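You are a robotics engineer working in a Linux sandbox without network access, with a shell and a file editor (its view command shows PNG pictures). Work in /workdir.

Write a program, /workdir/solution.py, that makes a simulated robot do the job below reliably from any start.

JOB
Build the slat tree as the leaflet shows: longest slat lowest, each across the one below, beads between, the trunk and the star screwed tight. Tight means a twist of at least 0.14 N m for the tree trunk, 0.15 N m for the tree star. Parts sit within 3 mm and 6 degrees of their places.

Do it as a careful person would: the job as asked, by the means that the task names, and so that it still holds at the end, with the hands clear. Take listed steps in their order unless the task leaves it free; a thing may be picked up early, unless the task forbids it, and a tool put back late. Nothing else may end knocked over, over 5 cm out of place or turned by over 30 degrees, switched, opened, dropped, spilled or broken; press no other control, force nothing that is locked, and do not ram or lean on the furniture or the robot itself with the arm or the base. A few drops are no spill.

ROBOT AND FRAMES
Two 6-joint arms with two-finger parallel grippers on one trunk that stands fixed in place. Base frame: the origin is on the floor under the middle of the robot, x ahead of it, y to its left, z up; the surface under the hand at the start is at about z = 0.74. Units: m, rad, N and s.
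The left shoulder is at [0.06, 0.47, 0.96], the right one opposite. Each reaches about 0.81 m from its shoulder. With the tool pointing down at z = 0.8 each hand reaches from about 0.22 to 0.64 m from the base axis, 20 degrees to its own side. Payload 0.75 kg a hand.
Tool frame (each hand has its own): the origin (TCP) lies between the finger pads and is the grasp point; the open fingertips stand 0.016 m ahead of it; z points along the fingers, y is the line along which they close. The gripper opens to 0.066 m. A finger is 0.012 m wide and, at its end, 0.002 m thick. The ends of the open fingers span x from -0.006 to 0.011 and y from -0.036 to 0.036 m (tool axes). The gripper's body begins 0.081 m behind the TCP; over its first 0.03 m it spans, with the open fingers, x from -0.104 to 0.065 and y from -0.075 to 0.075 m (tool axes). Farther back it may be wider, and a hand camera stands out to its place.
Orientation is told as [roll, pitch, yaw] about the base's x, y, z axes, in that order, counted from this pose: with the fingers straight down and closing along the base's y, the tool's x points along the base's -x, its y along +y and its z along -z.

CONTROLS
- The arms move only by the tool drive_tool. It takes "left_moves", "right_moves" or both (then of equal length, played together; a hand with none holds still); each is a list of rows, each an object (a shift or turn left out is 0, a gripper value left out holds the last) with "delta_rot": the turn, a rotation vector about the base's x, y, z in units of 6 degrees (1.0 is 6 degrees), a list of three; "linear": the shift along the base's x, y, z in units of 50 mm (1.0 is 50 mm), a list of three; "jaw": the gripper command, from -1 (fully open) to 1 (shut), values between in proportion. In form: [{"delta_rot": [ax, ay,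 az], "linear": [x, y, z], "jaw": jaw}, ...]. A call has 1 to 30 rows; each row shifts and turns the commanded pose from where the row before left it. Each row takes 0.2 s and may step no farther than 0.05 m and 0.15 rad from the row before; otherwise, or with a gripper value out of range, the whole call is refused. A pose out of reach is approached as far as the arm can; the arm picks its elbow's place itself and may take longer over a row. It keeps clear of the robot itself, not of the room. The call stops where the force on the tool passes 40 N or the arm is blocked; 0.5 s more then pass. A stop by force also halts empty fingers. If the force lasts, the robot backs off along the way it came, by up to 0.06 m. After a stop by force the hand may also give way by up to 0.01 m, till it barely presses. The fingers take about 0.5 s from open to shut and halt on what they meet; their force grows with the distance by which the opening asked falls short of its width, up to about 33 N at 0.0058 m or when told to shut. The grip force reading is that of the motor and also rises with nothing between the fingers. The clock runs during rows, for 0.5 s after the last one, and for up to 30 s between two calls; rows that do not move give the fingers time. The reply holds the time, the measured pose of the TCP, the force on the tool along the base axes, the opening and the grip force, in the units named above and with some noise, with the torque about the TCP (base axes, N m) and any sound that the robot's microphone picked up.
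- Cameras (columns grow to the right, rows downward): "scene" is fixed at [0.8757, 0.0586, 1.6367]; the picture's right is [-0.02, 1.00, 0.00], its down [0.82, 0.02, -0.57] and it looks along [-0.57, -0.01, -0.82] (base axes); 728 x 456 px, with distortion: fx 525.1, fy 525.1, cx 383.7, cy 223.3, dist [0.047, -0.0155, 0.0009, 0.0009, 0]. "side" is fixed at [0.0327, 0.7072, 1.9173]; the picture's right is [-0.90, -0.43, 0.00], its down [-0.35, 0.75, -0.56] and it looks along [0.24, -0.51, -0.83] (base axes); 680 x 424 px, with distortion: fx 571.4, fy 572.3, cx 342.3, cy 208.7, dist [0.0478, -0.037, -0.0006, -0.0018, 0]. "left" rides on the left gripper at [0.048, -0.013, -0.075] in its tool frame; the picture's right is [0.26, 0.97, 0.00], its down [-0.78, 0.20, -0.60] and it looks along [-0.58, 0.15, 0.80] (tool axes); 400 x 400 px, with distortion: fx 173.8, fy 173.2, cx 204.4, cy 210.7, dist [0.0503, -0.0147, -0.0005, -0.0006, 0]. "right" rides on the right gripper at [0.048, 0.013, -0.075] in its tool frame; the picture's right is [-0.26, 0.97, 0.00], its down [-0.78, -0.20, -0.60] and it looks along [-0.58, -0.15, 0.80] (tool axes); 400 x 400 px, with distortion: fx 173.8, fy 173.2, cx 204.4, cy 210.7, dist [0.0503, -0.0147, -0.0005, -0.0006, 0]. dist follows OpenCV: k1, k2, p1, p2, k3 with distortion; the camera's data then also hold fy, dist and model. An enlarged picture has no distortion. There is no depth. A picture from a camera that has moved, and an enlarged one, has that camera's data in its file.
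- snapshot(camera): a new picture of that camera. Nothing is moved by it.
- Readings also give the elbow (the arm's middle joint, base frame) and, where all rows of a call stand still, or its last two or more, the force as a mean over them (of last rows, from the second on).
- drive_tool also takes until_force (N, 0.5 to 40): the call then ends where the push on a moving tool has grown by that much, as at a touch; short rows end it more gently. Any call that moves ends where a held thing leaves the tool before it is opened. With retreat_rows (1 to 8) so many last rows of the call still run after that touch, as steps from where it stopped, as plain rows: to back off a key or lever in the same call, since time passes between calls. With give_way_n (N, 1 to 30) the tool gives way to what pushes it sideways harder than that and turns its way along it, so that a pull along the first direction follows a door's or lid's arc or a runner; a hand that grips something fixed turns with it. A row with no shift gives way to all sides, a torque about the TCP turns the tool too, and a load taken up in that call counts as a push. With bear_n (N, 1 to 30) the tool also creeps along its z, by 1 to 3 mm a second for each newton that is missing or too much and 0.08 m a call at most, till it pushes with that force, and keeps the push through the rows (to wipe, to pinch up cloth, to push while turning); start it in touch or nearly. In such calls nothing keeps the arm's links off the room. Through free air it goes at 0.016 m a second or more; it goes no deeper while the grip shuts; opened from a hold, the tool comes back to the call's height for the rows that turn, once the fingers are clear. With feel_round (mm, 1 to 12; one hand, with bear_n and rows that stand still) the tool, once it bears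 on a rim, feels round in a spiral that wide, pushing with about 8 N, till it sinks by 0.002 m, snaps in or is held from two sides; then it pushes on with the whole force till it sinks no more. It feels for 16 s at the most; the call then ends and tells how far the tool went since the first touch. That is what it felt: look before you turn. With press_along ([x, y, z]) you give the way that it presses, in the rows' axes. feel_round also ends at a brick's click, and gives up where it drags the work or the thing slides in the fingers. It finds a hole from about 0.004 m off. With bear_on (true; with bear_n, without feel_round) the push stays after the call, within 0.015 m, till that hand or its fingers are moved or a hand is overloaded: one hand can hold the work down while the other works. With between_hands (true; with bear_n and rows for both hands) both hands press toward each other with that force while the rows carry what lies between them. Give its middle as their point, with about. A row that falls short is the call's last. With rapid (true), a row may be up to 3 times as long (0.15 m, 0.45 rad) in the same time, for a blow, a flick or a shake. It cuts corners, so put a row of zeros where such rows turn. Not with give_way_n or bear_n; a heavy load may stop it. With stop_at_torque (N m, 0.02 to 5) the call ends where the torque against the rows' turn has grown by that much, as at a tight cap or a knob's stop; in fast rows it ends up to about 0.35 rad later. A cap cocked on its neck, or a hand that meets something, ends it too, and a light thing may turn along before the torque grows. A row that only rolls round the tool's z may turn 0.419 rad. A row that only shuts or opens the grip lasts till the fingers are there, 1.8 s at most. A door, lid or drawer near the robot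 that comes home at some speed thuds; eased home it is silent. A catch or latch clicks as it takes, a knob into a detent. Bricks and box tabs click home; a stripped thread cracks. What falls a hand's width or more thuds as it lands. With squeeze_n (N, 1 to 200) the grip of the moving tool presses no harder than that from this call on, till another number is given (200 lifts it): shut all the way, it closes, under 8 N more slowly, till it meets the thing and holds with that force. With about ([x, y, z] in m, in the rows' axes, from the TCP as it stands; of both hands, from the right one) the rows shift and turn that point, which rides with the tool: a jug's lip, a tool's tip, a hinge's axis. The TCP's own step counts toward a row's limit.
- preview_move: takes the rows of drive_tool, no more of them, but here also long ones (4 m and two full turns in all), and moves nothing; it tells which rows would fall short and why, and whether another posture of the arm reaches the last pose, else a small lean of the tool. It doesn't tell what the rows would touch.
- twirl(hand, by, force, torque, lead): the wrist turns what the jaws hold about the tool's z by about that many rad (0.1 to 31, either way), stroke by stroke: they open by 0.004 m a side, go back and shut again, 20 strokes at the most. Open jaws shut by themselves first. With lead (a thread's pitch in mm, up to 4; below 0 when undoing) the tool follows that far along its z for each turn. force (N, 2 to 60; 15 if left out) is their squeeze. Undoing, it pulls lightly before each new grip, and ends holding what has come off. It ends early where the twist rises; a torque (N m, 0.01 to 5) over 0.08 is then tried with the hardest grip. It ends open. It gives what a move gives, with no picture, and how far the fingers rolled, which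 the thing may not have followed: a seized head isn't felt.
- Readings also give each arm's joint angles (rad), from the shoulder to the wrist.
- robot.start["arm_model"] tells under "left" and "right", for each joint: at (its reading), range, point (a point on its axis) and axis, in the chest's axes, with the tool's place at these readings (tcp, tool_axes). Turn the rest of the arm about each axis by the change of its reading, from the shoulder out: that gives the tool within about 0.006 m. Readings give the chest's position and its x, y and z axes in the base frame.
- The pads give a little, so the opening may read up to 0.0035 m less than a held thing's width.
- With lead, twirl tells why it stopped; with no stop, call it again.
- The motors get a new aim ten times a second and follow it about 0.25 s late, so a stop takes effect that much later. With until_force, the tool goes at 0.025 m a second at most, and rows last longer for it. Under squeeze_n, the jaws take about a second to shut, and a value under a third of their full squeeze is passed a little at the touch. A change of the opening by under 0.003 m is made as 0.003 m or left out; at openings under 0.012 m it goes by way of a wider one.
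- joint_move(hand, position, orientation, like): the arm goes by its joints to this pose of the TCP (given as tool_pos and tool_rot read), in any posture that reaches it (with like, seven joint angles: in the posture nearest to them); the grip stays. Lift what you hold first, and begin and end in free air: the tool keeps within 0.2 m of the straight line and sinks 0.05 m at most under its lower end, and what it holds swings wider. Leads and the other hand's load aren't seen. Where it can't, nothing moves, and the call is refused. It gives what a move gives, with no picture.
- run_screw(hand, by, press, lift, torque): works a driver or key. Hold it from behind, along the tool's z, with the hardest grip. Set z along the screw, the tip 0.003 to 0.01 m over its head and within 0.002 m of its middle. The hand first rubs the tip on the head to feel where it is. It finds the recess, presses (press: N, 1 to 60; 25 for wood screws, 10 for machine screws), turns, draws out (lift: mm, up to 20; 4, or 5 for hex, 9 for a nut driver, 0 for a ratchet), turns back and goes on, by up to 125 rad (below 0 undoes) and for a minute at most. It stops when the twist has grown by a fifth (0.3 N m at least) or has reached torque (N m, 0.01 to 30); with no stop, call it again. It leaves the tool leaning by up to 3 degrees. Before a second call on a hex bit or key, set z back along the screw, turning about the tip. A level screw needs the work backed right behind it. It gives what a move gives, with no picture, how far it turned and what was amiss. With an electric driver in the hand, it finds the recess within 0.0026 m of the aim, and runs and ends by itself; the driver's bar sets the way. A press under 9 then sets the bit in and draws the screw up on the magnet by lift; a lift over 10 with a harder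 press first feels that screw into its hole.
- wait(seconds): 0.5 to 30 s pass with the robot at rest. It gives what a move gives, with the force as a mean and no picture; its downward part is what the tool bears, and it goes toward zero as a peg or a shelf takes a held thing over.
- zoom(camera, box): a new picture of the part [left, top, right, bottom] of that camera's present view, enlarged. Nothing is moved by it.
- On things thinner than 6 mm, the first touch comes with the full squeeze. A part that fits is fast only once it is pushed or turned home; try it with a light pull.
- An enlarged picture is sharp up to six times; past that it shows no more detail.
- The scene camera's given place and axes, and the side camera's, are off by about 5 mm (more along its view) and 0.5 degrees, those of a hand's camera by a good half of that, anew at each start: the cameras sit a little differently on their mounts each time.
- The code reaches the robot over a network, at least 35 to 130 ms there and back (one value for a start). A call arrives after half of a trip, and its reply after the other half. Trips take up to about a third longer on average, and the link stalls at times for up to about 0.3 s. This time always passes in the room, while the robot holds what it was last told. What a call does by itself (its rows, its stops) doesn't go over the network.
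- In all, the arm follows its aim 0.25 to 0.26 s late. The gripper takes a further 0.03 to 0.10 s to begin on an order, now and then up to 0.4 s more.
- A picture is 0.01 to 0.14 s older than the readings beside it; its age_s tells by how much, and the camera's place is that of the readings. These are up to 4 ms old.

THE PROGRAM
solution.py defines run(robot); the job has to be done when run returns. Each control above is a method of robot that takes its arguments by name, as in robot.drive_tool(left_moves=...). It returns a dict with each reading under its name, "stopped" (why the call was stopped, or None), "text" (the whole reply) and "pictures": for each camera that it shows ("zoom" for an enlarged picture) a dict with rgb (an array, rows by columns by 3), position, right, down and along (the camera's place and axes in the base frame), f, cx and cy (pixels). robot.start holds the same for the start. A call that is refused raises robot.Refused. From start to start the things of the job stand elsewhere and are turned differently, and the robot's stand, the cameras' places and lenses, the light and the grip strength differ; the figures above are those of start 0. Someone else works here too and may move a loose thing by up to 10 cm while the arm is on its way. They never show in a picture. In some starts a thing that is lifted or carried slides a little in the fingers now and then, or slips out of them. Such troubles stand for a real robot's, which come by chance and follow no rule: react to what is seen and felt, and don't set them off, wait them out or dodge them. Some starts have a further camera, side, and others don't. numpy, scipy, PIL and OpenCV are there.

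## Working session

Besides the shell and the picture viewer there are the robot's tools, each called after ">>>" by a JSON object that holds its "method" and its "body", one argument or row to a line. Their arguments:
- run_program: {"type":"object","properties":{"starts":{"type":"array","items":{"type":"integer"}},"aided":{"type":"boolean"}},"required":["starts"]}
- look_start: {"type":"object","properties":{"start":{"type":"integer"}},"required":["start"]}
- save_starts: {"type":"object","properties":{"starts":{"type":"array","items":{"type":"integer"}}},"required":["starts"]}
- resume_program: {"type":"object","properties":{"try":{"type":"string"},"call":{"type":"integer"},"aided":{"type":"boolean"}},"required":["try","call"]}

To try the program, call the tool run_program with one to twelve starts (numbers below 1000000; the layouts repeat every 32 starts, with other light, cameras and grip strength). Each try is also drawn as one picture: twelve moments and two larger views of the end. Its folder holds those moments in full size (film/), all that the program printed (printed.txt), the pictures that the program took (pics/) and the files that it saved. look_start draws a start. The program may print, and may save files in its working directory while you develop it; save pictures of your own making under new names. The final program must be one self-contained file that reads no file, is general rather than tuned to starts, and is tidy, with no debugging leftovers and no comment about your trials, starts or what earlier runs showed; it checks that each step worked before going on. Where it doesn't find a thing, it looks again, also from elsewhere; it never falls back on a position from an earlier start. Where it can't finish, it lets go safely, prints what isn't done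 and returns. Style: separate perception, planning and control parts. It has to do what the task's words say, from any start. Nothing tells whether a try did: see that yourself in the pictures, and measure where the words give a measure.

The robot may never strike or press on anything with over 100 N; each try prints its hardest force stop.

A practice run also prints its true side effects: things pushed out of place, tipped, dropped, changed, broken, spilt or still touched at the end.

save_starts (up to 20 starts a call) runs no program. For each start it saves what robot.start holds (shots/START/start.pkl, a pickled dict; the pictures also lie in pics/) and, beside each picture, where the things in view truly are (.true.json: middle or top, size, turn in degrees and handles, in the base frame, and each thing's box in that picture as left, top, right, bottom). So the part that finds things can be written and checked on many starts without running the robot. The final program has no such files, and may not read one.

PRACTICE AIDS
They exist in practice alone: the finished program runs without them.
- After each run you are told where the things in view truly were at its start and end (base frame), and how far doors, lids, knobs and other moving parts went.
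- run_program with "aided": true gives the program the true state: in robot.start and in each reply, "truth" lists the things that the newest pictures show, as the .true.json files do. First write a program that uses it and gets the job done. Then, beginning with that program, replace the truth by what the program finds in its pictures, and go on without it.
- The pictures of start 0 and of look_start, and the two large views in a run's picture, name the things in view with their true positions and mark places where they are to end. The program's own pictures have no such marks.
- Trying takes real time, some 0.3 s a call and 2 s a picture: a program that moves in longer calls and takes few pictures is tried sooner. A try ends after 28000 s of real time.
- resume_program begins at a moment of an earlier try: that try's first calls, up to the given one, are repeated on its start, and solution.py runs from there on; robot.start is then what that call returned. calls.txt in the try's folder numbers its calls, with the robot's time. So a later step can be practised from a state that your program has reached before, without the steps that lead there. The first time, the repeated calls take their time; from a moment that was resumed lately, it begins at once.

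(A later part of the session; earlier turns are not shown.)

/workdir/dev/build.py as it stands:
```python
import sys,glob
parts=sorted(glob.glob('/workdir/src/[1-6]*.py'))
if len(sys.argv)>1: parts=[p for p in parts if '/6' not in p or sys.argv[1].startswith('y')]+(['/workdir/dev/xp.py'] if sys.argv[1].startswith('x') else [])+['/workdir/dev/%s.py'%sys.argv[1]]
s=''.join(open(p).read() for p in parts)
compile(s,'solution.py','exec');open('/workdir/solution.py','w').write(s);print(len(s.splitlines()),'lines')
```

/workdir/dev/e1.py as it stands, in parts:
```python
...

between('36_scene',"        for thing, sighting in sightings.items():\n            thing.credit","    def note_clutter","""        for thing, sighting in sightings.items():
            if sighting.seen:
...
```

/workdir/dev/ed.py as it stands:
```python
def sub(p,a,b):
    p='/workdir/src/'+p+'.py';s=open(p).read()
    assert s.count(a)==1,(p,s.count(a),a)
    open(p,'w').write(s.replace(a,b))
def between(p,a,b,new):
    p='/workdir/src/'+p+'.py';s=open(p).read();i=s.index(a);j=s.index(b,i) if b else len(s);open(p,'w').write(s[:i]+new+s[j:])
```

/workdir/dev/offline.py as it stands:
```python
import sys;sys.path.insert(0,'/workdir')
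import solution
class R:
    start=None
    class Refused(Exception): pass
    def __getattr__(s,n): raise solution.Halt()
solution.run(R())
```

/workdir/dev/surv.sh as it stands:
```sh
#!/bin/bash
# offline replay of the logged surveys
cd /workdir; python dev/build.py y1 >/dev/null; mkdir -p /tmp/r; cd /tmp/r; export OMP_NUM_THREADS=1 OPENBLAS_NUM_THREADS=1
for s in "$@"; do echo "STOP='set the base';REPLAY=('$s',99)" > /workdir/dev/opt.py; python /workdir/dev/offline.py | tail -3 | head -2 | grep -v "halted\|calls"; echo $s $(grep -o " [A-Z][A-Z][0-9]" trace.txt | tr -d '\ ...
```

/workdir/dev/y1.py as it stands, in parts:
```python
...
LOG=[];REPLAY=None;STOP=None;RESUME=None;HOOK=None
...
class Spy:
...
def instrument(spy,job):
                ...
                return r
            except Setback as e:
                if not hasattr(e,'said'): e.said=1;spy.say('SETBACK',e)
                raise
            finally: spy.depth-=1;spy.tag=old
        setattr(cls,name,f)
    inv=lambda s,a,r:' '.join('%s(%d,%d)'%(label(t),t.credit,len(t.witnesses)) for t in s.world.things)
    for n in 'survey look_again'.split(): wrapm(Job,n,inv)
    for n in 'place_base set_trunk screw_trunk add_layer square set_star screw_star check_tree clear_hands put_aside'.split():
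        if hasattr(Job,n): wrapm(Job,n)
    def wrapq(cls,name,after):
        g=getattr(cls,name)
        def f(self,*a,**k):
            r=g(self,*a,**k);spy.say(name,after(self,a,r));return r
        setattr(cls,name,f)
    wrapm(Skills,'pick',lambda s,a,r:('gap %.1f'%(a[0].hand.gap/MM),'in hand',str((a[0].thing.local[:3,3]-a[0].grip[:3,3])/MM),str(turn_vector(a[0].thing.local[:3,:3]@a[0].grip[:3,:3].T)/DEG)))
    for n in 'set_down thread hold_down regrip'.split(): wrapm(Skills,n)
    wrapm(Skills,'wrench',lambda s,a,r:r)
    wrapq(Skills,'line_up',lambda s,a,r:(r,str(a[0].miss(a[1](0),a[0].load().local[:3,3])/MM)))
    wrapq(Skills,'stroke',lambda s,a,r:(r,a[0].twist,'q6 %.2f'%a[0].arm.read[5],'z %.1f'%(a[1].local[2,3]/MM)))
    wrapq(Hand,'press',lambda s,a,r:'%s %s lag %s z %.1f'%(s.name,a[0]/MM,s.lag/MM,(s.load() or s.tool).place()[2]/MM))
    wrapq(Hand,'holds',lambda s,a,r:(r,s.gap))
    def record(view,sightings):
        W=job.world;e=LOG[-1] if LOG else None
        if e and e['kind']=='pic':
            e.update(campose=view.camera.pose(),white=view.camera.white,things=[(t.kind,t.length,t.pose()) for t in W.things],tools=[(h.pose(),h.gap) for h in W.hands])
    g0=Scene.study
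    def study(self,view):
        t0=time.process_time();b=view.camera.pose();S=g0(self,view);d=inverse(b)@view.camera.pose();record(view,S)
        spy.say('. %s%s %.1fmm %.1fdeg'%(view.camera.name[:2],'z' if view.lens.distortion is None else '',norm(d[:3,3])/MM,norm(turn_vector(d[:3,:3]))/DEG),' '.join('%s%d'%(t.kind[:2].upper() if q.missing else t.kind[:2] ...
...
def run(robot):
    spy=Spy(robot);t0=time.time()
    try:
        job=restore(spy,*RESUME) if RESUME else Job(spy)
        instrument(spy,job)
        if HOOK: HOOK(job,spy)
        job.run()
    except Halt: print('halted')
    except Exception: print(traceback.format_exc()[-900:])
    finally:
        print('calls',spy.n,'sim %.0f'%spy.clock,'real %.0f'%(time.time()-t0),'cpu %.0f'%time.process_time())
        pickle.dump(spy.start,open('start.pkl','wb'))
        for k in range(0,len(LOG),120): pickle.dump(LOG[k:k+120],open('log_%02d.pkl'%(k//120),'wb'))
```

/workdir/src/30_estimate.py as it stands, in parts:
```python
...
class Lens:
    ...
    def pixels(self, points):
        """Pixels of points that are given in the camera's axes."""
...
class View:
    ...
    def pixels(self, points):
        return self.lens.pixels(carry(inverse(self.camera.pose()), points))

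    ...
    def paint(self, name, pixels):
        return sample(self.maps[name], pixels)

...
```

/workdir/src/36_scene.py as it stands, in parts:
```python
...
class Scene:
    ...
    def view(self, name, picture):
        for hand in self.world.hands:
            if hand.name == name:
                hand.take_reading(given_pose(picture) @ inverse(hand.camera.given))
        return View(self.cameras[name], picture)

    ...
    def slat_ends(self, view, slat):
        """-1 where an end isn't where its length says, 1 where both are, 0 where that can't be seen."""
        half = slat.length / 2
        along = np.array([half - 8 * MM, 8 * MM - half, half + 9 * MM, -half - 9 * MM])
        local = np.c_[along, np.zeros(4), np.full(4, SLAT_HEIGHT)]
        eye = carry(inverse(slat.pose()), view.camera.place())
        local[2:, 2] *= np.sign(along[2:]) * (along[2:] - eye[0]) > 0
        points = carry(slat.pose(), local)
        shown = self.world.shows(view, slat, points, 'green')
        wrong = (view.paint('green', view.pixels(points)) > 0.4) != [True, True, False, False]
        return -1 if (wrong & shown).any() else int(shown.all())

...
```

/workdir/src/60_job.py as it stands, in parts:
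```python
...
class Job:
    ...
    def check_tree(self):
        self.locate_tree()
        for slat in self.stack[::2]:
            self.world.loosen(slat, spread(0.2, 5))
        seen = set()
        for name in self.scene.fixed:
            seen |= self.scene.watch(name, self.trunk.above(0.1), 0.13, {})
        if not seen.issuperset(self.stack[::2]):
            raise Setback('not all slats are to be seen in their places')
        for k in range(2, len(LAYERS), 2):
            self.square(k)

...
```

View /workdir/dev/a.png

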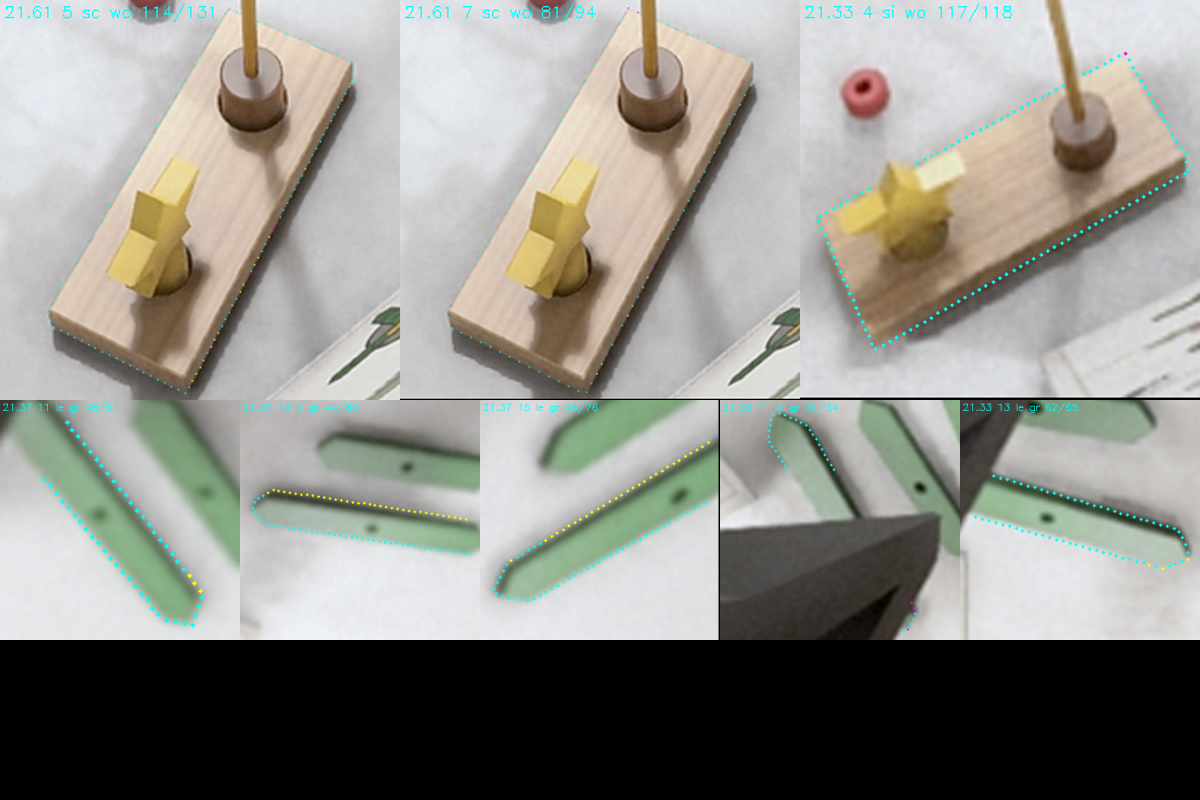

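```bash
cd /workdir/dev; python - <<'E'
from ed import *
sub('36_scene',"(view.paint('green', view.pixels(points)) > 0.4) != [True, True, False, False]","(view.paint('green', view.pixels(points)) > [0.15, 0.15, 0.4, 0.4]) != [True, True, False, False]")
sub('60_job',"""        if not seen.issuperset""","""        if not seen.issuperset""")
s=open('y1.py').read()
s=s.replace("for n in 'place_base set_trunk","for n in 'locate_tree place_base set_trunk")
s=s.replace("    wrapq(Hand,'holds'","    wrapq(Hand,'roll',lambda s,a,r:'%.2f %s %s q6 %.2f'%(a[0],r,s.twist,s.arm.read[5]))\n    wrapq(Scene,'relocate',lambda s,a,r:r)\n    wrapq(Hand,'holds'")
s=s.replace("        pickle.dump(spy.start,open","        LOG[:]=[shrink(e) for e in LOG]\n        pickle.dump(spy.start,open")
s+="def shrink(e): return e\n"
open('y1.py','w').write(s)
E
./surv.sh 21.32 21.37 | cut -c1-60; cd ..; : > dev/opt.py; python dev/build.py y1; df -h /workdir | tail -1; du -sh runs
```

```text
21.32 SL5 SL5 28 53 = base(3,4) slat115(2,4) slat165(3,4) sl
21.37 SL5 SL6 28 56 = holder(3,4) base(3,4) slat165(3,4) sla
2415 lines
/dev/vda        252G  2.1G   80G   3% /
434M	runs
```

>>> {"method": "run_program", "body": {
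  "starts": [32,33,35,36,37,38,39,40,41,42,43,44],
  "aided": true
}}

```text
start 32: the program ran to its end; ended at 1351 s after 809 calls; force stops 0; side effects: none; picture: runs/022_start32/film.png
truly, at the start (base frame, m): cast stone base middle [0.321, 0.051, 0.758], turned -18.0 degrees; tree slat middle [0.409, 0.259, 0.745], turned -92.0 degrees; barrel bead middle [0.447, 0.049, 0.747], turned 112.0 degrees; tree slat middle [0.596, 0.254, 0.745], turned -97.0 degrees; barrel bead middle [0.337, -0.078, 0.747], turned 45.0 degrees; tree slat middle [0.293, 0.213, 0.745], turned -88.0 degrees; barrel bead middle [0.305, -0.151, 0.747], turned 150.0 degrees; tree slat middle [0.53, 0.166, 0.745], turned -81.0 degrees; barrel bead middle [0.438, -0.248, 0.747], turned -175.0 degrees; tree slat middle [0.358, 0.183, 0.745], turned -94.0 degrees; barrel bead middle [0.396, -0.268, 0.747], turned -148.0 degrees; tree slat middle [0.47, 0.27, 0.745], turned -71.0 degrees; tree trunk middle [0.513, -0.091, 0.838], turned 170.0 degrees; tree star middle [0.5, -0.17, 0.781], turned -100.0 degrees; trunk holder middle [0.507, -0.131, 0.748], turned -100.0 degrees; ring quarter middle [0.326, -0.385, 0.749], turned -92.0 degrees
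truly, at the end (base frame, m): cast stone base middle [0.342, -0.038, 0.758], turned -34.0 degrees; tree slat middle [0.343, -0.039, 0.805], turned 142.0 degrees; barrel bead middle [0.342, -0.038, 0.844], turned 101.0 degrees; tree slat middle [0.343, -0.039, 0.831], turned -129.0 degrees; barrel bead middle [0.342, -0.038, 0.869], turned 58.0 degrees; tree slat middle [0.342, -0.038, 0.857], turned 143.0 degrees; barrel bead middle [0.342, -0.039, 0.818], turned -176.0 degrees; tree slat middle [0.343, -0.038, 0.882], turned -128.0 degrees; barrel bead middle [0.342, -0.038, 0.895], turned -167.0 degrees; tree slat middle [0.343, -0.038, 0.908], turned 139.0 degrees; barrel bead middle [0.343, -0.038, 0.921], turned -143.0 degrees; tree slat middle [0.343, -0.038, 0.934], turned 50.0 degrees; tree trunk middle [0.342, -0.038, 0.858], turned -173.0 degrees; tree star middle [0.342, -0.038, 0.973], turned -13.0 degrees; ring quarter middle [0.326, -0.385, 0.749], turned -92.0 degrees; ring quarter middle [0.431, -0.385, 0.749], turned -88.0 degrees
The tree is built.
calls 809 sim 1351 real 2160 cpu 65

start 33: the program ran to its end; ended at 1632 s after 1050 calls; force stops 0; side effects: none; picture: runs/022_start33/film.png
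truly, at the start (base frame, m): cast stone base middle [0.48, -0.001, 0.758], turned -13.0 degrees; tree slat middle [0.366, 0.242, 0.745], turned -88.0 degrees; barrel bead middle [0.322, -0.067, 0.747], turned -98.0 degrees; tree slat middle [0.535, 0.252, 0.745], turned -98.0 degrees; barrel bead middle [0.389, -0.077, 0.747], turned 170.0 degrees; tree slat middle [0.258, 0.13, 0.745], turned -90.0 degrees; barrel bead middle [0.428, -0.242, 0.747], turned -169.0 degrees; tree slat middle [0.466, 0.242, 0.745], turned -88.0 degrees; barrel bead middle [0.332, -0.129, 0.747], turned -171.0 degrees; tree slat middle [0.289, 0.291, 0.745], turned -61.0 degrees; barrel bead middle [0.353, -0.201, 0.747], turned -115.0 degrees; tree slat middle [0.413, 0.223, 0.745], turned -98.0 degrees; tree trunk middle [0.501, -0.162, 0.838], turned -175.0 degrees; tree star middle [0.507, -0.241, 0.781], turned -85.0 degrees; trunk holder middle [0.504, -0.201, 0.748], turned -85.0 degrees; leaflet middle [0.675, -0.004, 0.873], turned -90.0 degrees
truly, at the end (base frame, m): cast stone base middle [0.334, -0.064, 0.758], turned -111.0 degrees; tree slat middle [0.335, -0.064, 0.805], turned 132.0 degrees; barrel bead middle [0.335, -0.064, 0.844], turned -111.0 degrees; tree slat middle [0.334, -0.063, 0.831], turned -138.0 degrees; barrel bead middle [0.335, -0.064, 0.869], turned 119.0 degrees; tree slat middle [0.335, -0.064, 0.857], turned -48.0 degrees; barrel bead middle [0.334, -0.064, 0.921], turned -158.0 degrees; tree slat middle [0.334, -0.063, 0.882], turned 42.0 degrees; barrel bead middle [0.335, -0.064, 0.818], turned 176.0 degrees; tree slat middle [0.334, -0.064, 0.908], turned 133.0 degrees; barrel bead middle [0.334, -0.063, 0.895], turned -114.0 degrees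; tree slat middle [0.334, -0.064, 0.934], turned 39.0 degrees; tree trunk middle [0.334, -0.064, 0.858], turned 126.0 degrees; tree star middle [0.334, -0.064, 0.973], turned -27.0 degrees; ring quarter middle [0.276, -0.385, 0.749], turned -92.0 degrees; ring quarter middle [0.381, -0.385, 0.749], turned -88.0 degrees
To screw the trunk tight: the base is not where it was
To thread part 11 of the stack: the slat does not go over its pin
To check the tree: a slat is not square to the one below
To check the tree: a slat is not square to the one below
To check the tree: a slat is not square to the one below
To check the tree: a slat is not square to the one below
To check the tree: a slat is not square to the one below
To check the tree: a slat is not square to the one below
Not done: check the tree
calls 1050 sim 1594 real 2442 cpu 100

start 35: the program ran to its end; ended at 1297 s after 816 calls; force stops 0; side effects: none; picture: runs/022_start35/film.png
truly, at the start (base frame, m): cast stone base middle [0.437, 0.06, 0.758], turned -148.0 degrees; tree slat middle [0.413, 0.256, 0.745], turned -92.0 degrees; barrel bead middle [0.406, -0.038, 0.747], turned -168.0 degrees; tree slat middle [0.595, 0.14, 0.745], turned -104.0 degrees; barrel bead middle [0.29, -0.062, 0.747], turned 147.0 degrees; tree slat middle [0.278, 0.199, 0.745], turned -100.0 degrees; barrel bead middle [0.467, -0.058, 0.747], turned 175.0 degrees; tree slat middle [0.53, 0.25, 0.745], turned -91.0 degrees; barrel bead middle [0.426, -0.112, 0.747], turned 146.0 degrees; tree slat middle [0.339, 0.256, 0.745], turned -87.0 degrees; barrel bead middle [0.46, -0.241, 0.747], turned -53.0 degrees; tree slat middle [0.472, 0.247, 0.745], turned -59.0 degrees; tree trunk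 middle [0.556, -0.157, 0.838], turned 178.0 degrees; tree star middle [0.553, -0.237, 0.781], turned -92.0 degrees; trunk holder middle [0.554, -0.197, 0.748], turned -92.0 degrees; ring quarter middle [0.326, -0.385, 0.749], turned -92.0 degrees
truly, at the end (base frame, m): cast stone base middle [0.32, -0.031, 0.758], turned -168.0 degrees; tree slat middle [0.32, -0.03, 0.805], turned 141.0 degrees; barrel bead middle [0.32, -0.03, 0.895], turned 162.0 degrees; tree slat middle [0.32, -0.03, 0.831], turned -128.0 degrees; barrel bead middle [0.32, -0.03, 0.869], turned 169.0 degrees; tree slat middle [0.32, -0.03, 0.857], turned 140.0 degrees; barrel bead middle [0.32, -0.031, 0.844], turned 130.0 degrees; tree slat middle [0.32, -0.03, 0.882], turned 50.0 degrees; barrel bead middle [0.32, -0.03, 0.818], turned -126.0 degrees; tree slat middle [0.32, -0.03, 0.908], turned 139.0 degrees; barrel bead middle [0.32, -0.03, 0.921], turned -8.0 degrees; tree slat middle [0.32, -0.03, 0.934], turned 52.0 degrees; tree trunk middle [0.32, -0.031, 0.858], turned -149.0 degrees; tree star middle [0.32, -0.031, 0.973], turned -19.0 degrees; ring quarter middle [0.326, -0.385, 0.749], turned -92.0 degrees; ring quarter middle [0.431, -0.385, 0.749], turned -88.0 degrees
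To thread part 9 of the stack: the slat is not where it was
The tree is built.
calls 816 sim 1296 real 2171 cpu 57

start 36: the program ran to its end; ended at 1387 s after 873 calls; force stops 0; side effects: none; picture: runs/022_start36/film.png
truly, at the start (base frame, m): cast stone base middle [0.308, -0.024, 0.758], turned -102.0 degrees; tree slat middle [0.408, 0.215, 0.745], turned -88.0 degrees; barrel bead middle [0.398, -0.036, 0.747], turned 55.0 degrees; tree slat middle [0.575, 0.282, 0.745], turned -88.0 degrees; barrel bead middle [0.443, -0.066, 0.747], turned 45.0 degrees; tree slat middle [0.285, 0.181, 0.745], turned -94.0 degrees; barrel bead middle [0.428, -0.111, 0.747], turned 146.0 degrees; tree slat middle [0.532, 0.273, 0.745], turned -91.0 degrees; barrel bead middle [0.395, -0.223, 0.747], turned -170.0 degrees; tree slat middle [0.337, 0.202, 0.745], turned -91.0 degrees; barrel bead middle [0.408, -0.163, 0.747], turned -161.0 degrees; tree slat middle [0.453, 0.259, 0.745], turned -91.0 degrees; tree trunk middle [0.519, -0.098, 0.838], turned -157.0 degrees; tree star middle [0.55, -0.171, 0.781], turned -67.0 degrees; trunk holder middle [0.535, -0.134, 0.748], turned -67.0 degrees; ring quarter middle [0.326, -0.385, 0.749], turned -92.0 degrees
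truly, at the end (base frame, m): cast stone base middle [0.314, -0.026, 0.758], turned -103.0 degrees; tree slat middle [0.314, -0.026, 0.805], turned -39.0 degrees; barrel bead middle [0.314, -0.026, 0.895], turned 51.0 degrees; tree slat middle [0.314, -0.026, 0.831], turned -128.0 degrees; barrel bead middle [0.314, -0.026, 0.818], turned 61.0 degrees; tree slat middle [0.314, -0.026, 0.857], turned 140.0 degrees; barrel bead middle [0.314, -0.026, 0.844], turned 122.0 degrees; tree slat middle [0.314, -0.026, 0.882], turned 52.0 degrees; barrel bead middle [0.314, -0.026, 0.921], turned -152.0 degrees; tree slat middle [0.314, -0.026, 0.908], turned 140.0 degrees; barrel bead middle [0.314, -0.026, 0.869], turned -148.0 degrees; tree slat middle [0.314, -0.026, 0.934], turned 50.0 degrees; tree trunk middle [0.314, -0.026, 0.858], turned -131.0 degrees; tree star middle [0.314, -0.026, 0.973], turned -21.0 degrees; ring quarter middle [0.326, -0.385, 0.749], turned -92.0 degrees; ring quarter middle [0.431, -0.385, 0.749], turned -88.0 degrees
To thread part 4 of the stack: the bead is not where it was
The tree is built.
calls 873 sim 1386 real 2390 cpu 64

start 37: the program ran to its end; ended at 918 s after 547 calls; force stops 0; side effects: none; picture: runs/022_start37/film.png
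truly, at the start (base frame, m): cast stone base middle [0.391, 0.109, 0.758], turned 140.0 degrees; tree slat middle [0.369, 0.332, 0.745], turned -94.0 degrees; barrel bead middle [0.271, 0.012, 0.747], turned 168.0 degrees; tree slat middle [0.526, 0.356, 0.745], turned -86.0 degrees; barrel bead middle [0.395, -0.025, 0.747], turned -154.0 degrees; tree slat middle [0.253, 0.225, 0.745], turned -85.0 degrees; barrel bead middle [0.3, -0.066, 0.747], turned 156.0 degrees; tree slat middle [0.471, 0.363, 0.745], turned -86.0 degrees; barrel bead middle [0.334, -0.005, 0.747], turned -21.0 degrees; tree slat middle [0.311, 0.305, 0.745], turned -97.0 degrees; barrel bead middle [0.242, -0.097, 0.747], turned -148.0 degrees; tree slat middle [0.434, 0.233, 0.745], turned -115.0 degrees; tree trunk middle [0.493, -0.06, 0.838], turned 167.0 degrees; tree star middle [0.476, -0.138, 0.781], turned -103.0 degrees; trunk holder middle [0.484, -0.099, 0.748], turned -103.0 degrees; ring quarter middle [0.381, -0.285, 0.749], turned -88.0 degrees
truly, at the end (base frame, m): cast stone base middle [0.327, -0.086, 0.758], turned 32.0 degrees; tree slat middle [0.326, -0.086, 0.805], turned 149.0 degrees; barrel bead middle [0.326, -0.085, 0.818], turned 179.0 degrees; tree slat middle [0.427, 0.085, 0.745], turned 62.0 degrees; barrel bead middle [0.331, 0.049, 0.747], turned -147.0 degrees; tree slat middle [0.253, 0.225, 0.745], turned -85.0 degrees; barrel bead middle [0.431, -0.013, 0.747], turned 92.0 degrees; tree slat middle [0.471, 0.363, 0.745], turned -86.0 degrees; barrel bead middle [0.271, 0.065, 0.747], turned -143.0 degrees; tree slat middle [0.311, 0.305, 0.745], turned -97.0 degrees; barrel bead middle [0.308, 0.094, 0.747], turned 125.0 degrees; tree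 slat middle [0.434, 0.233, 0.745], turned -115.0 degrees; tree trunk middle [0.327, -0.086, 0.858], turned 110.0 degrees; tree star middle [0.475, -0.138, 0.781], turned -102.0 degrees; ring quarter middle [0.276, -0.285, 0.749], turned -92.0 degrees; ring quarter middle [0.381, -0.285, 0.749], turned -88.0 degrees
To set the base within reach: the bead is not where it was
To thread part 3 of the stack: the base is not where it was
To thread part 3 of the stack: the base is not where it was
To thread part 3 of the stack: the base is not where it was
To thread part 3 of the stack: the base is not where it was
To thread part 3 of the stack: the base is not where it was
To thread part 3 of the stack: the base is not where it was
Not done: thread part 3 of the stack; thread part 4 of the stack; thread part 5 of the stack; thread part 6 of the stack; thread part 7 of the stack; thread part 8 of the stack; thread part 9 of the stack; thread part 10 of the stack; thread part 11 of the stack; put the star on; screw the star tight; check the tree
calls 547 sim 918 real 948 cpu 48

start 38: the program ran to its end; ended at 1509 s after 983 calls; force stops 0; side effects: none; picture: runs/022_start38/film.png
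truly, at the start (base frame, m): cast stone base middle [0.409, 0.044, 0.758], turned -100.0 degrees; tree slat middle [0.369, 0.256, 0.745], turned -94.0 degrees; barrel bead middle [0.28, 0.02, 0.747], turned 147.0 degrees; tree slat middle [0.526, 0.269, 0.745], turned -92.0 degrees; barrel bead middle [0.384, -0.11, 0.747], turned 178.0 degrees; tree slat middle [0.228, 0.24, 0.745], turned -92.0 degrees; barrel bead middle [0.281, -0.128, 0.747], turned -151.0 degrees; tree slat middle [0.475, 0.239, 0.745], turned -90.0 degrees; barrel bead middle [0.365, -0.223, 0.747], turned 150.0 degrees; tree slat middle [0.294, 0.149, 0.745], turned -103.0 degrees; barrel bead middle [0.354, -0.267, 0.747], turned 144.0 degrees; tree slat middle [0.424, 0.257, 0.745], turned -81.0 degrees; tree trunk middle [0.442, -0.125, 0.838], turned -177.0 degrees; tree star middle [0.446, -0.205, 0.781], turned -87.0 degrees; trunk holder middle [0.444, -0.165, 0.748], turned -87.0 degrees; ring quarter middle [0.276, -0.385, 0.749], turned -92.0 degrees
truly, at the end (base frame, m): cast stone base middle [0.33, -0.048, 0.758], turned -127.0 degrees; tree slat middle [0.329, -0.048, 0.805], turned 139.0 degrees; barrel bead middle [0.33, -0.048, 0.869], turned -70.0 degrees; tree slat middle [0.33, -0.048, 0.831], turned 49.0 degrees; barrel bead middle [0.33, -0.048, 0.844], turned 155.0 degrees; tree slat middle [0.33, -0.048, 0.856], turned 138.0 degrees; barrel bead middle [0.329, -0.048, 0.818], turned -87.0 degrees; tree slat middle [0.33, -0.048, 0.882], turned 50.0 degrees; barrel bead middle [0.33, -0.048, 0.895], turned 168.0 degrees; tree slat middle [0.33, -0.048, 0.908], turned 138.0 degrees; barrel bead middle [0.33, -0.048, 0.921], turned 179.0 degrees; tree slat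 middle [0.33, -0.048, 0.934], turned 46.0 degrees; tree trunk middle [0.33, -0.048, 0.858], turned -42.0 degrees; tree star middle [0.33, -0.048, 0.973], turned -12.0 degrees; ring quarter middle [0.276, -0.385, 0.749], turned -92.0 degrees; ring quarter middle [0.381, -0.385, 0.749], turned -88.0 degrees
To put the trunk on the base: the trunk does not go over its pin
To thread part 5 of the stack: the slat does not go over its pin
The tree is built.
calls 983 sim 1508 real 2414 cpu 70

start 39: the program ran to its end; ended at 762 s after 511 calls; force stops 0; side effects: none; picture: runs/022_start39/film.png
truly, at the start (base frame, m): cast stone base middle [0.439, 0.083, 0.758], turned -100.0 degrees; tree slat middle [0.466, 0.25, 0.745], turned -89.0 degrees; barrel bead middle [0.477, -0.071, 0.747], turned -161.0 degrees; tree slat middle [0.652, 0.226, 0.745], turned -92.0 degrees; barrel bead middle [0.613, -0.008, 0.747], turned -44.0 degrees; tree slat middle [0.339, 0.239, 0.745], turned -87.0 degrees; barrel bead middle [0.456, -0.148, 0.747], turned -42.0 degrees; tree slat middle [0.575, 0.128, 0.745], turned -113.0 degrees; barrel bead middle [0.47, -0.217, 0.747], turned 165.0 degrees; tree slat middle [0.395, 0.236, 0.745], turned 75.0 degrees; barrel bead middle [0.33, -0.204, 0.747], turned 92.0 degrees; tree slat middle [0.549, 0.238, 0.745], turned -84.0 degrees; tree trunk middle [0.61, -0.127, 0.838], turned 158.0 degrees; tree star middle [0.58, -0.201, 0.781], turned -112.0 degrees; trunk holder middle [0.595, -0.164, 0.748], turned -112.0 degrees; ring quarter middle [0.376, -0.385, 0.749], turned -92.0 degrees
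truly, at the end (base frame, m): cast stone base middle [0.344, -0.058, 0.758], turned -123.0 degrees; tree slat middle [0.344, -0.057, 0.805], turned 155.0 degrees; barrel bead middle [0.344, -0.058, 0.818], turned -168.0 degrees; tree slat middle [0.488, 0.065, 0.745], turned -90.0 degrees; barrel bead middle [0.613, -0.008, 0.747], turned -44.0 degrees; tree slat middle [0.339, 0.239, 0.745], turned -87.0 degrees; barrel bead middle [0.456, -0.148, 0.747], turned -42.0 degrees; tree slat middle [0.575, 0.128, 0.745], turned -113.0 degrees; barrel bead middle [0.47, -0.217, 0.747], turned 165.0 degrees; tree slat middle [0.395, 0.236, 0.745], turned 75.0 degrees; barrel bead middle [0.33, -0.204, 0.747], turned 92.0 degrees; tree slat middle [0.549, 0.238, 0.745], turned -84.0 degrees; tree trunk middle [0.344, -0.058, 0.858], turned -170.0 degrees; tree star middle [0.58, -0.202, 0.781], turned -112.0 degrees; ring quarter middle [0.376, -0.385, 0.749], turned -92.0 degrees; ring quarter middle [0.481, -0.385, 0.749], turned -88.0 degrees
To thread part 3 of the stack: the slat does not go over its pin
To thread part 3 of the stack: the slat does not go over its pin
To thread part 3 of the stack: the base is not where it was
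To thread part 3 of the stack: the base is not where it was
To thread part 3 of the stack: the base is not where it was
To thread part 3 of the stack: the base is not where it was
Not done: thread part 3 of the stack; thread part 4 of the stack; thread part 5 of the stack; thread part 6 of the stack; thread part 7 of the stack; thread part 8 of the stack; thread part 9 of the stack; thread part 10 of the stack; thread part 11 of the stack; put the star on; screw the star tight; check the tree
calls 511 sim 762 real 836 cpu 42

start 40: the program ran to its end; ended at 262 s after 165 calls; force stops 0; side effects: none; picture: runs/022_start40/film.png
truly, at the start (base frame, m): cast stone base middle [0.399, -0.002, 0.758], turned -12.0 degrees; tree slat middle [0.357, 0.207, 0.745], turned -86.0 degrees; barrel bead middle [0.298, -0.037, 0.747], turned -56.0 degrees; tree slat middle [0.554, 0.146, 0.745], turned -88.0 degrees; barrel bead middle [0.438, -0.162, 0.747], turned -169.0 degrees; tree slat middle [0.258, 0.109, 0.745], turned 89.0 degrees; barrel bead middle [0.41, -0.261, 0.747], turned 173.0 degrees; tree slat middle [0.487, 0.132, 0.745], turned -93.0 degrees; barrel bead middle [0.249, -0.199, 0.747], turned 159.0 degrees; tree slat middle [0.309, 0.2, 0.745], turned -87.0 degrees; barrel bead middle [0.397, -0.316, 0.747], turned -170.0 degrees; tree slat middle [0.427, 0.187, 0.745], turned -85.0 degrees; tree trunk middle [0.52, -0.07, 0.838], turned -175.0 degrees; tree star middle [0.527, -0.149, 0.781], turned -85.0 degrees; trunk holder middle [0.523, -0.109, 0.748], turned -85.0 degrees; leaflet middle [0.703, -0.021, 0.873], turned -86.0 degrees
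truly, at the end (base frame, m): cast stone base middle [0.424, -0.021, 0.758], turned -13.0 degrees; tree slat middle [0.357, 0.207, 0.745], turned -86.0 degrees; barrel bead middle [0.287, -0.219, 0.747], turned -54.0 degrees; tree slat middle [0.554, 0.146, 0.745], turned -88.0 degrees; barrel bead middle [0.438, -0.162, 0.747], turned -169.0 degrees; tree slat middle [0.258, 0.109, 0.745], turned 89.0 degrees; barrel bead middle [0.41, -0.261, 0.747], turned 173.0 degrees; tree slat middle [0.487, 0.132, 0.745], turned -93.0 degrees; barrel bead middle [0.249, -0.199, 0.747], turned 159.0 degrees; tree slat middle [0.309, 0.2, 0.745], turned -87.0 degrees; barrel bead middle [0.397, -0.316, 0.747], turned -170.0 degrees; tree slat middle [0.427, 0.187, 0.745], turned -85.0 degrees; tree trunk middle [0.467, -0.195, 0.833], turned 167.0 degrees; tree star middle [0.527, -0.15, 0.781], turned -85.0 degrees; ring quarter middle [0.276, -0.435, 0.749], turned -92.0 degrees; ring quarter middle [0.381, -0.435, 0.749], turned -88.0 degrees
To put the trunk on the base: the base is not where it was
To put the trunk on the base: the base is not where it was
To put the trunk on the base: the base is not where it was
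To put the trunk on the base: the base is not where it was
To put the trunk on the base: the base is not where it was
To put the trunk on the base: the base is not where it was
Not done: put the trunk on the base; screw the trunk tight; thread part 1 of the stack; thread part 2 of the stack; thread part 3 of the stack; thread part 4 of the stack; thread part 5 of the stack; thread part 6 of the stack; thread part 7 of the stack; thread part 8 of the stack; thread part 9 of the stack; thread part 10 of the stack; thread part 11 of the stack; put the star on; screw the star tight; check the tree
calls 165 sim 262 real 285 cpu 20

start 41: the program ran to its end; ended at 1719 s after 1080 calls; force stops 0; side effects: none; picture: runs/022_start41/film.png
truly, at the start (base frame, m): cast stone base middle [0.493, 0.083, 0.758], turned -164.0 degrees; tree slat middle [0.429, 0.276, 0.745], turned -89.0 degrees; barrel bead middle [0.347, -0.023, 0.747], turned -178.0 degrees; tree slat middle [0.593, 0.312, 0.745], turned -84.0 degrees; barrel bead middle [0.429, -0.039, 0.747], turned 167.0 degrees; tree slat middle [0.304, 0.296, 0.745], turned -83.0 degrees; barrel bead middle [0.286, -0.07, 0.747], turned -167.0 degrees; tree slat middle [0.529, 0.343, 0.745], turned -84.0 degrees; barrel bead middle [0.422, -0.179, 0.747], turned 160.0 degrees; tree slat middle [0.366, 0.268, 0.745], turned -79.0 degrees; barrel bead middle [0.329, -0.162, 0.747], turned 178.0 degrees; tree slat middle [0.472, 0.279, 0.745], turned -92.0 degrees; tree trunk middle [0.549, -0.064, 0.838], turned -178.0 degrees; tree star middle [0.552, -0.144, 0.781], turned -88.0 degrees; trunk holder middle [0.551, -0.104, 0.748], turned -88.0 degrees; ring quarter middle [0.326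, -0.335, 0.749], turned -92.0 degrees
truly, at the end (base frame, m): cast stone base middle [0.415, -0.097, 0.758], turned -163.0 degrees; tree slat middle [0.414, -0.097, 0.805], turned 118.0 degrees; barrel bead middle [0.415, -0.097, 0.895], turned -107.0 degrees; tree slat middle [0.414, -0.097, 0.831], turned -151.0 degrees; barrel bead middle [0.415, -0.097, 0.921], turned 145.0 degrees; tree slat middle [0.415, -0.097, 0.857], turned 117.0 degrees; barrel bead middle [0.415, -0.097, 0.844], turned 175.0 degrees; tree slat middle [0.415, -0.097, 0.882], turned -152.0 degrees; barrel bead middle [0.415, -0.097, 0.818], turned 140.0 degrees; tree slat middle [0.415, -0.097, 0.908], turned 117.0 degrees; barrel bead middle [0.414, -0.097, 0.869], turned -179.0 degrees; tree slat middle [0.415, -0.097, 0.934], turned -153.0 degrees; tree trunk middle [0.415, -0.097, 0.858], turned -162.0 degrees; tree star middle [0.415, -0.097, 0.973], turned 142.0 degrees; ring quarter middle [0.326, -0.335, 0.749], turned -92.0 degrees; ring quarter middle [0.431, -0.335, 0.749], turned -88.0 degrees
To set the base within reach: the bead is not where it was
To screw the trunk tight: the base is not where it was
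To thread part 9 of the stack: the slat does not go over its pin
The tree is built.
calls 1080 sim 1718 real 2506 cpu 82

start 42: the program ran to its end; ended at 1991 s after 1234 calls; force stops 0; side effects: none; picture: runs/022_start42/film.png
truly, at the start (base frame, m): cast stone base middle [0.564, 0.093, 0.758], turned 129.0 degrees; tree slat middle [0.476, 0.279, 0.745], turned -92.0 degrees; barrel bead middle [0.349, 0.026, 0.747], turned -180.0 degrees; tree slat middle [0.637, 0.3, 0.745], turned -92.0 degrees; barrel bead middle [0.47, -0.052, 0.747], turned -38.0 degrees; tree slat middle [0.351, 0.227, 0.745], turned -89.0 degrees; barrel bead middle [0.466, -0.097, 0.747], turned -165.0 degrees; tree slat middle [0.594, 0.246, 0.745], turned -91.0 degrees; barrel bead middle [0.386, -0.084, 0.747], turned -169.0 degrees; tree slat middle [0.418, 0.226, 0.745], turned -98.0 degrees; barrel bead middle [0.356, -0.224, 0.747], turned 35.0 degrees; tree slat middle [0.539, 0.259, 0.745], turned -74.0 degrees; tree trunk middle [0.545, -0.049, 0.838], turned -168.0 degrees; tree star middle [0.562, -0.127, 0.781], turned -78.0 degrees; trunk holder middle [0.554, -0.088, 0.748], turned -78.0 degrees; ring quarter middle [0.376, -0.335, 0.749], turned -92.0 degrees
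truly, at the end (base frame, m): cast stone base middle [0.354, -0.055, 0.758], turned 108.0 degrees; tree slat middle [0.354, -0.055, 0.805], turned 160.0 degrees; barrel bead middle [0.354, -0.055, 0.844], turned -158.0 degrees; tree slat middle [0.354, -0.056, 0.831], turned -114.0 degrees; barrel bead middle [0.354, -0.055, 0.869], turned -49.0 degrees; tree slat middle [0.354, -0.055, 0.857], turned 154.0 degrees; barrel bead middle [0.354, -0.056, 0.818], turned -58.0 degrees; tree slat middle [0.354, -0.055, 0.882], turned -115.0 degrees; barrel bead middle [0.354, -0.055, 0.921], turned -164.0 degrees; tree slat middle [0.354, -0.055, 0.908], turned 154.0 degrees; barrel bead middle [0.354, -0.055, 0.895], turned 55.0 degrees; tree slat middle [0.354, -0.055, 0.934], turned -120.0 degrees; tree trunk middle [0.354, -0.055, 0.858], turned -138.0 degrees; tree star middle [0.354, -0.055, 0.973], turned 170.0 degrees; ring quarter middle [0.376, -0.335, 0.749], turned -92.0 degrees; ring quarter middle [0.481, -0.336, 0.749], turned -88.0 degrees
To thread part 11 of the stack: the slat does not go over its pin
To thread part 11 of the stack: the slat does not go over its pin
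To check the tree: a slat is not square to the one below
To check the tree: a slat is not square to the one below
To check the tree: a slat is not square to the one below
To check the tree: a slat is not square to the one below
To check the tree: a slat is not square to the one below
To check the tree: a slat is not square to the one below
Not done: check the tree
calls 1234 sim 1991 real 3231 cpu 112

start 43: the program ran to its end; ended at 306 s after 195 calls; force stops 1, the hardest at 40 N; side effects: wj trunk on the floor; picture: runs/022_start43/film.png
truly, at the start (base frame, m): cast stone base middle [0.392, -0.035, 0.758], turned -121.0 degrees; tree slat middle [0.416, 0.15, 0.745], turned -89.0 degrees; barrel bead middle [0.393, -0.131, 0.747], turned 177.0 degrees; tree slat middle [0.588, 0.188, 0.745], turned -100.0 degrees; barrel bead middle [0.393, -0.183, 0.747], turned -165.0 degrees; tree slat middle [0.268, 0.096, 0.745], turned -89.0 degrees; barrel bead middle [0.297, -0.269, 0.747], turned -176.0 degrees; tree slat middle [0.522, 0.104, 0.745], turned -88.0 degrees; barrel bead middle [0.344, -0.2, 0.747], turned -3.0 degrees; tree slat middle [0.355, 0.096, 0.745], turned -80.0 degrees; barrel bead middle [0.36, -0.32, 0.747], turned 41.0 degrees; tree slat middle [0.47, 0.12, 0.745], turned -75.0 degrees; tree trunk middle [0.513, -0.197, 0.838], turned 170.0 degrees; tree star middle [0.5, -0.276, 0.781], turned -100.0 degrees; trunk holder middle [0.507, -0.237, 0.748], turned -100.0 degrees; ring quarter middle [0.326, -0.485, 0.749], turned -92.0 degrees
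truly, at the end (base frame, m): cast stone base middle [0.331, -0.049, 0.758], turned -134.0 degrees; tree slat middle [0.416, 0.15, 0.745], turned -89.0 degrees; barrel bead middle [0.393, -0.131, 0.747], turned 177.0 degrees; tree slat middle [0.588, 0.188, 0.745], turned -100.0 degrees; barrel bead middle [0.393, -0.183, 0.747], turned -165.0 degrees; tree slat middle [0.268, 0.096, 0.745], turned -89.0 degrees; barrel bead middle [0.297, -0.269, 0.747], turned -176.0 degrees; tree slat middle [0.522, 0.104, 0.745], turned -88.0 degrees; barrel bead middle [0.344, -0.2, 0.747], turned -3.0 degrees; tree slat middle [0.355, 0.096, 0.745], turned -80.0 degrees; barrel bead middle [0.36, -0.32, 0.747], turned 41.0 degrees; tree slat middle [0.47, 0.12, 0.745], turned -75.0 degrees; tree trunk middle [0.239, -0.206, 0.033], turned -78.0 degrees; tree star middle [0.5, -0.276, 0.781], turned -99.0 degrees; ring quarter middle [0.326, -0.485, 0.749], turned -92.0 degrees; trunk holder middle [0.506, -0.237, 0.748], turned -99.0 degrees
To screw the trunk tight: the right hand was stopped: stopped in row 10 (right hand): the force on the tool passed its limit at 40 N (the readings are from after the stop); the commanded pose is now the measured one
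To screw the trunk tight: the fingers missed the trunk
To screw the trunk tight: the tree is not to be seen
To screw the trunk tight: the tree is not to be seen
To screw the trunk tight: the tree is not to be seen
To screw the trunk tight: the tree is not to be seen
Not done: screw the trunk tight; thread part 1 of the stack; thread part 2 of the stack; thread part 3 of the stack; thread part 4 of the stack; thread part 5 of the stack; thread part 6 of the stack; thread part 7 of the stack; thread part 8 of the stack; thread part 9 of the stack; thread part 10 of the stack; thread part 11 of the stack; put the star on; screw the star tight; check the tree
calls 195 sim 303 real 331 cpu 19

start 44: the program ran to its end; ended at 1269 s after 841 calls; force stops 0; side effects: wj bead on the floor; picture: runs/022_start44/film.png
truly, at the start (base frame, m): cast stone base middle [0.401, 0.001, 0.758], turned 18.0 degrees; tree slat middle [0.469, 0.202, 0.745], turned -86.0 degrees; barrel bead middle [0.401, -0.154, 0.747], turned -156.0 degrees; tree slat middle [0.636, 0.201, 0.745], turned -86.0 degrees; barrel bead middle [0.442, -0.113, 0.747], turned -179.0 degrees; tree slat middle [0.316, 0.177, 0.745], turned -86.0 degrees; barrel bead middle [0.515, -0.087, 0.747], turned 180.0 degrees; tree slat middle [0.572, 0.206, 0.745], turned -87.0 degrees; barrel bead middle [0.48, -0.165, 0.747], turned 169.0 degrees; tree slat middle [0.367, 0.141, 0.745], turned -95.0 degrees; barrel bead middle [0.351, -0.16, 0.747], turned -52.0 degrees; tree slat middle [0.522, 0.216, 0.745], turned -88.0 degrees; tree trunk middle [0.555, -0.165, 0.838], turned -146.0 degrees; tree star middle [0.599, -0.231, 0.781], turned -56.0 degrees
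truly, at the end (base frame, m): cast stone base middle [0.333, -0.033, 0.758], turned 16.0 degrees; tree slat middle [0.333, -0.032, 0.805], turned 144.0 degrees; barrel bead middle [0.333, -0.032, 0.843], turned -124.0 degrees; tree slat middle [0.333, -0.032, 0.83], turned -125.0 degrees; tree slat middle [0.333, -0.032, 0.856], turned 144.0 degrees; barrel bead middle [0.333, -0.033, 0.869], turned -166.0 degrees; tree slat middle [0.333, -0.032, 0.882], turned -124.0 degrees; barrel bead middle [0.333, -0.032, 0.895], turned -153.0 degrees; tree slat middle [0.333, -0.032, 0.908], turned -31.0 degrees; barrel bead middle [0.333, -0.032, 0.818], turned -38.0 degrees; tree slat middle [0.522, 0.216, 0.745], turned -88.0 degrees; tree trunk middle [0.333, -0.033, 0.858], turned -121.0 degrees; tree star middle [0.599, -0.231, 0.781], turned -56.0 degrees; ring quarter middle [0.376, -0.435, 0.749], turned -92.0 degrees
To thread part 4 of the stack: the bead is not where it was
To thread part 4 of the stack: the bead slipped out of the right hand
To thread part 10 of the stack: the bead does not go over its pin
To thread part 10 of the stack: the bead is not in its place
To thread part 10 of the stack: no bead is to be seen
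To thread part 10 of the stack: no bead is to be seen
To thread part 10 of the stack: no bead is to be seen
To thread part 10 of the stack: no bead is to be seen
Not done: thread part 10 of the stack; thread part 11 of the stack; put the star on; screw the star tight; check the tree
calls 841 sim 1268 real 1654 cpu 77
```

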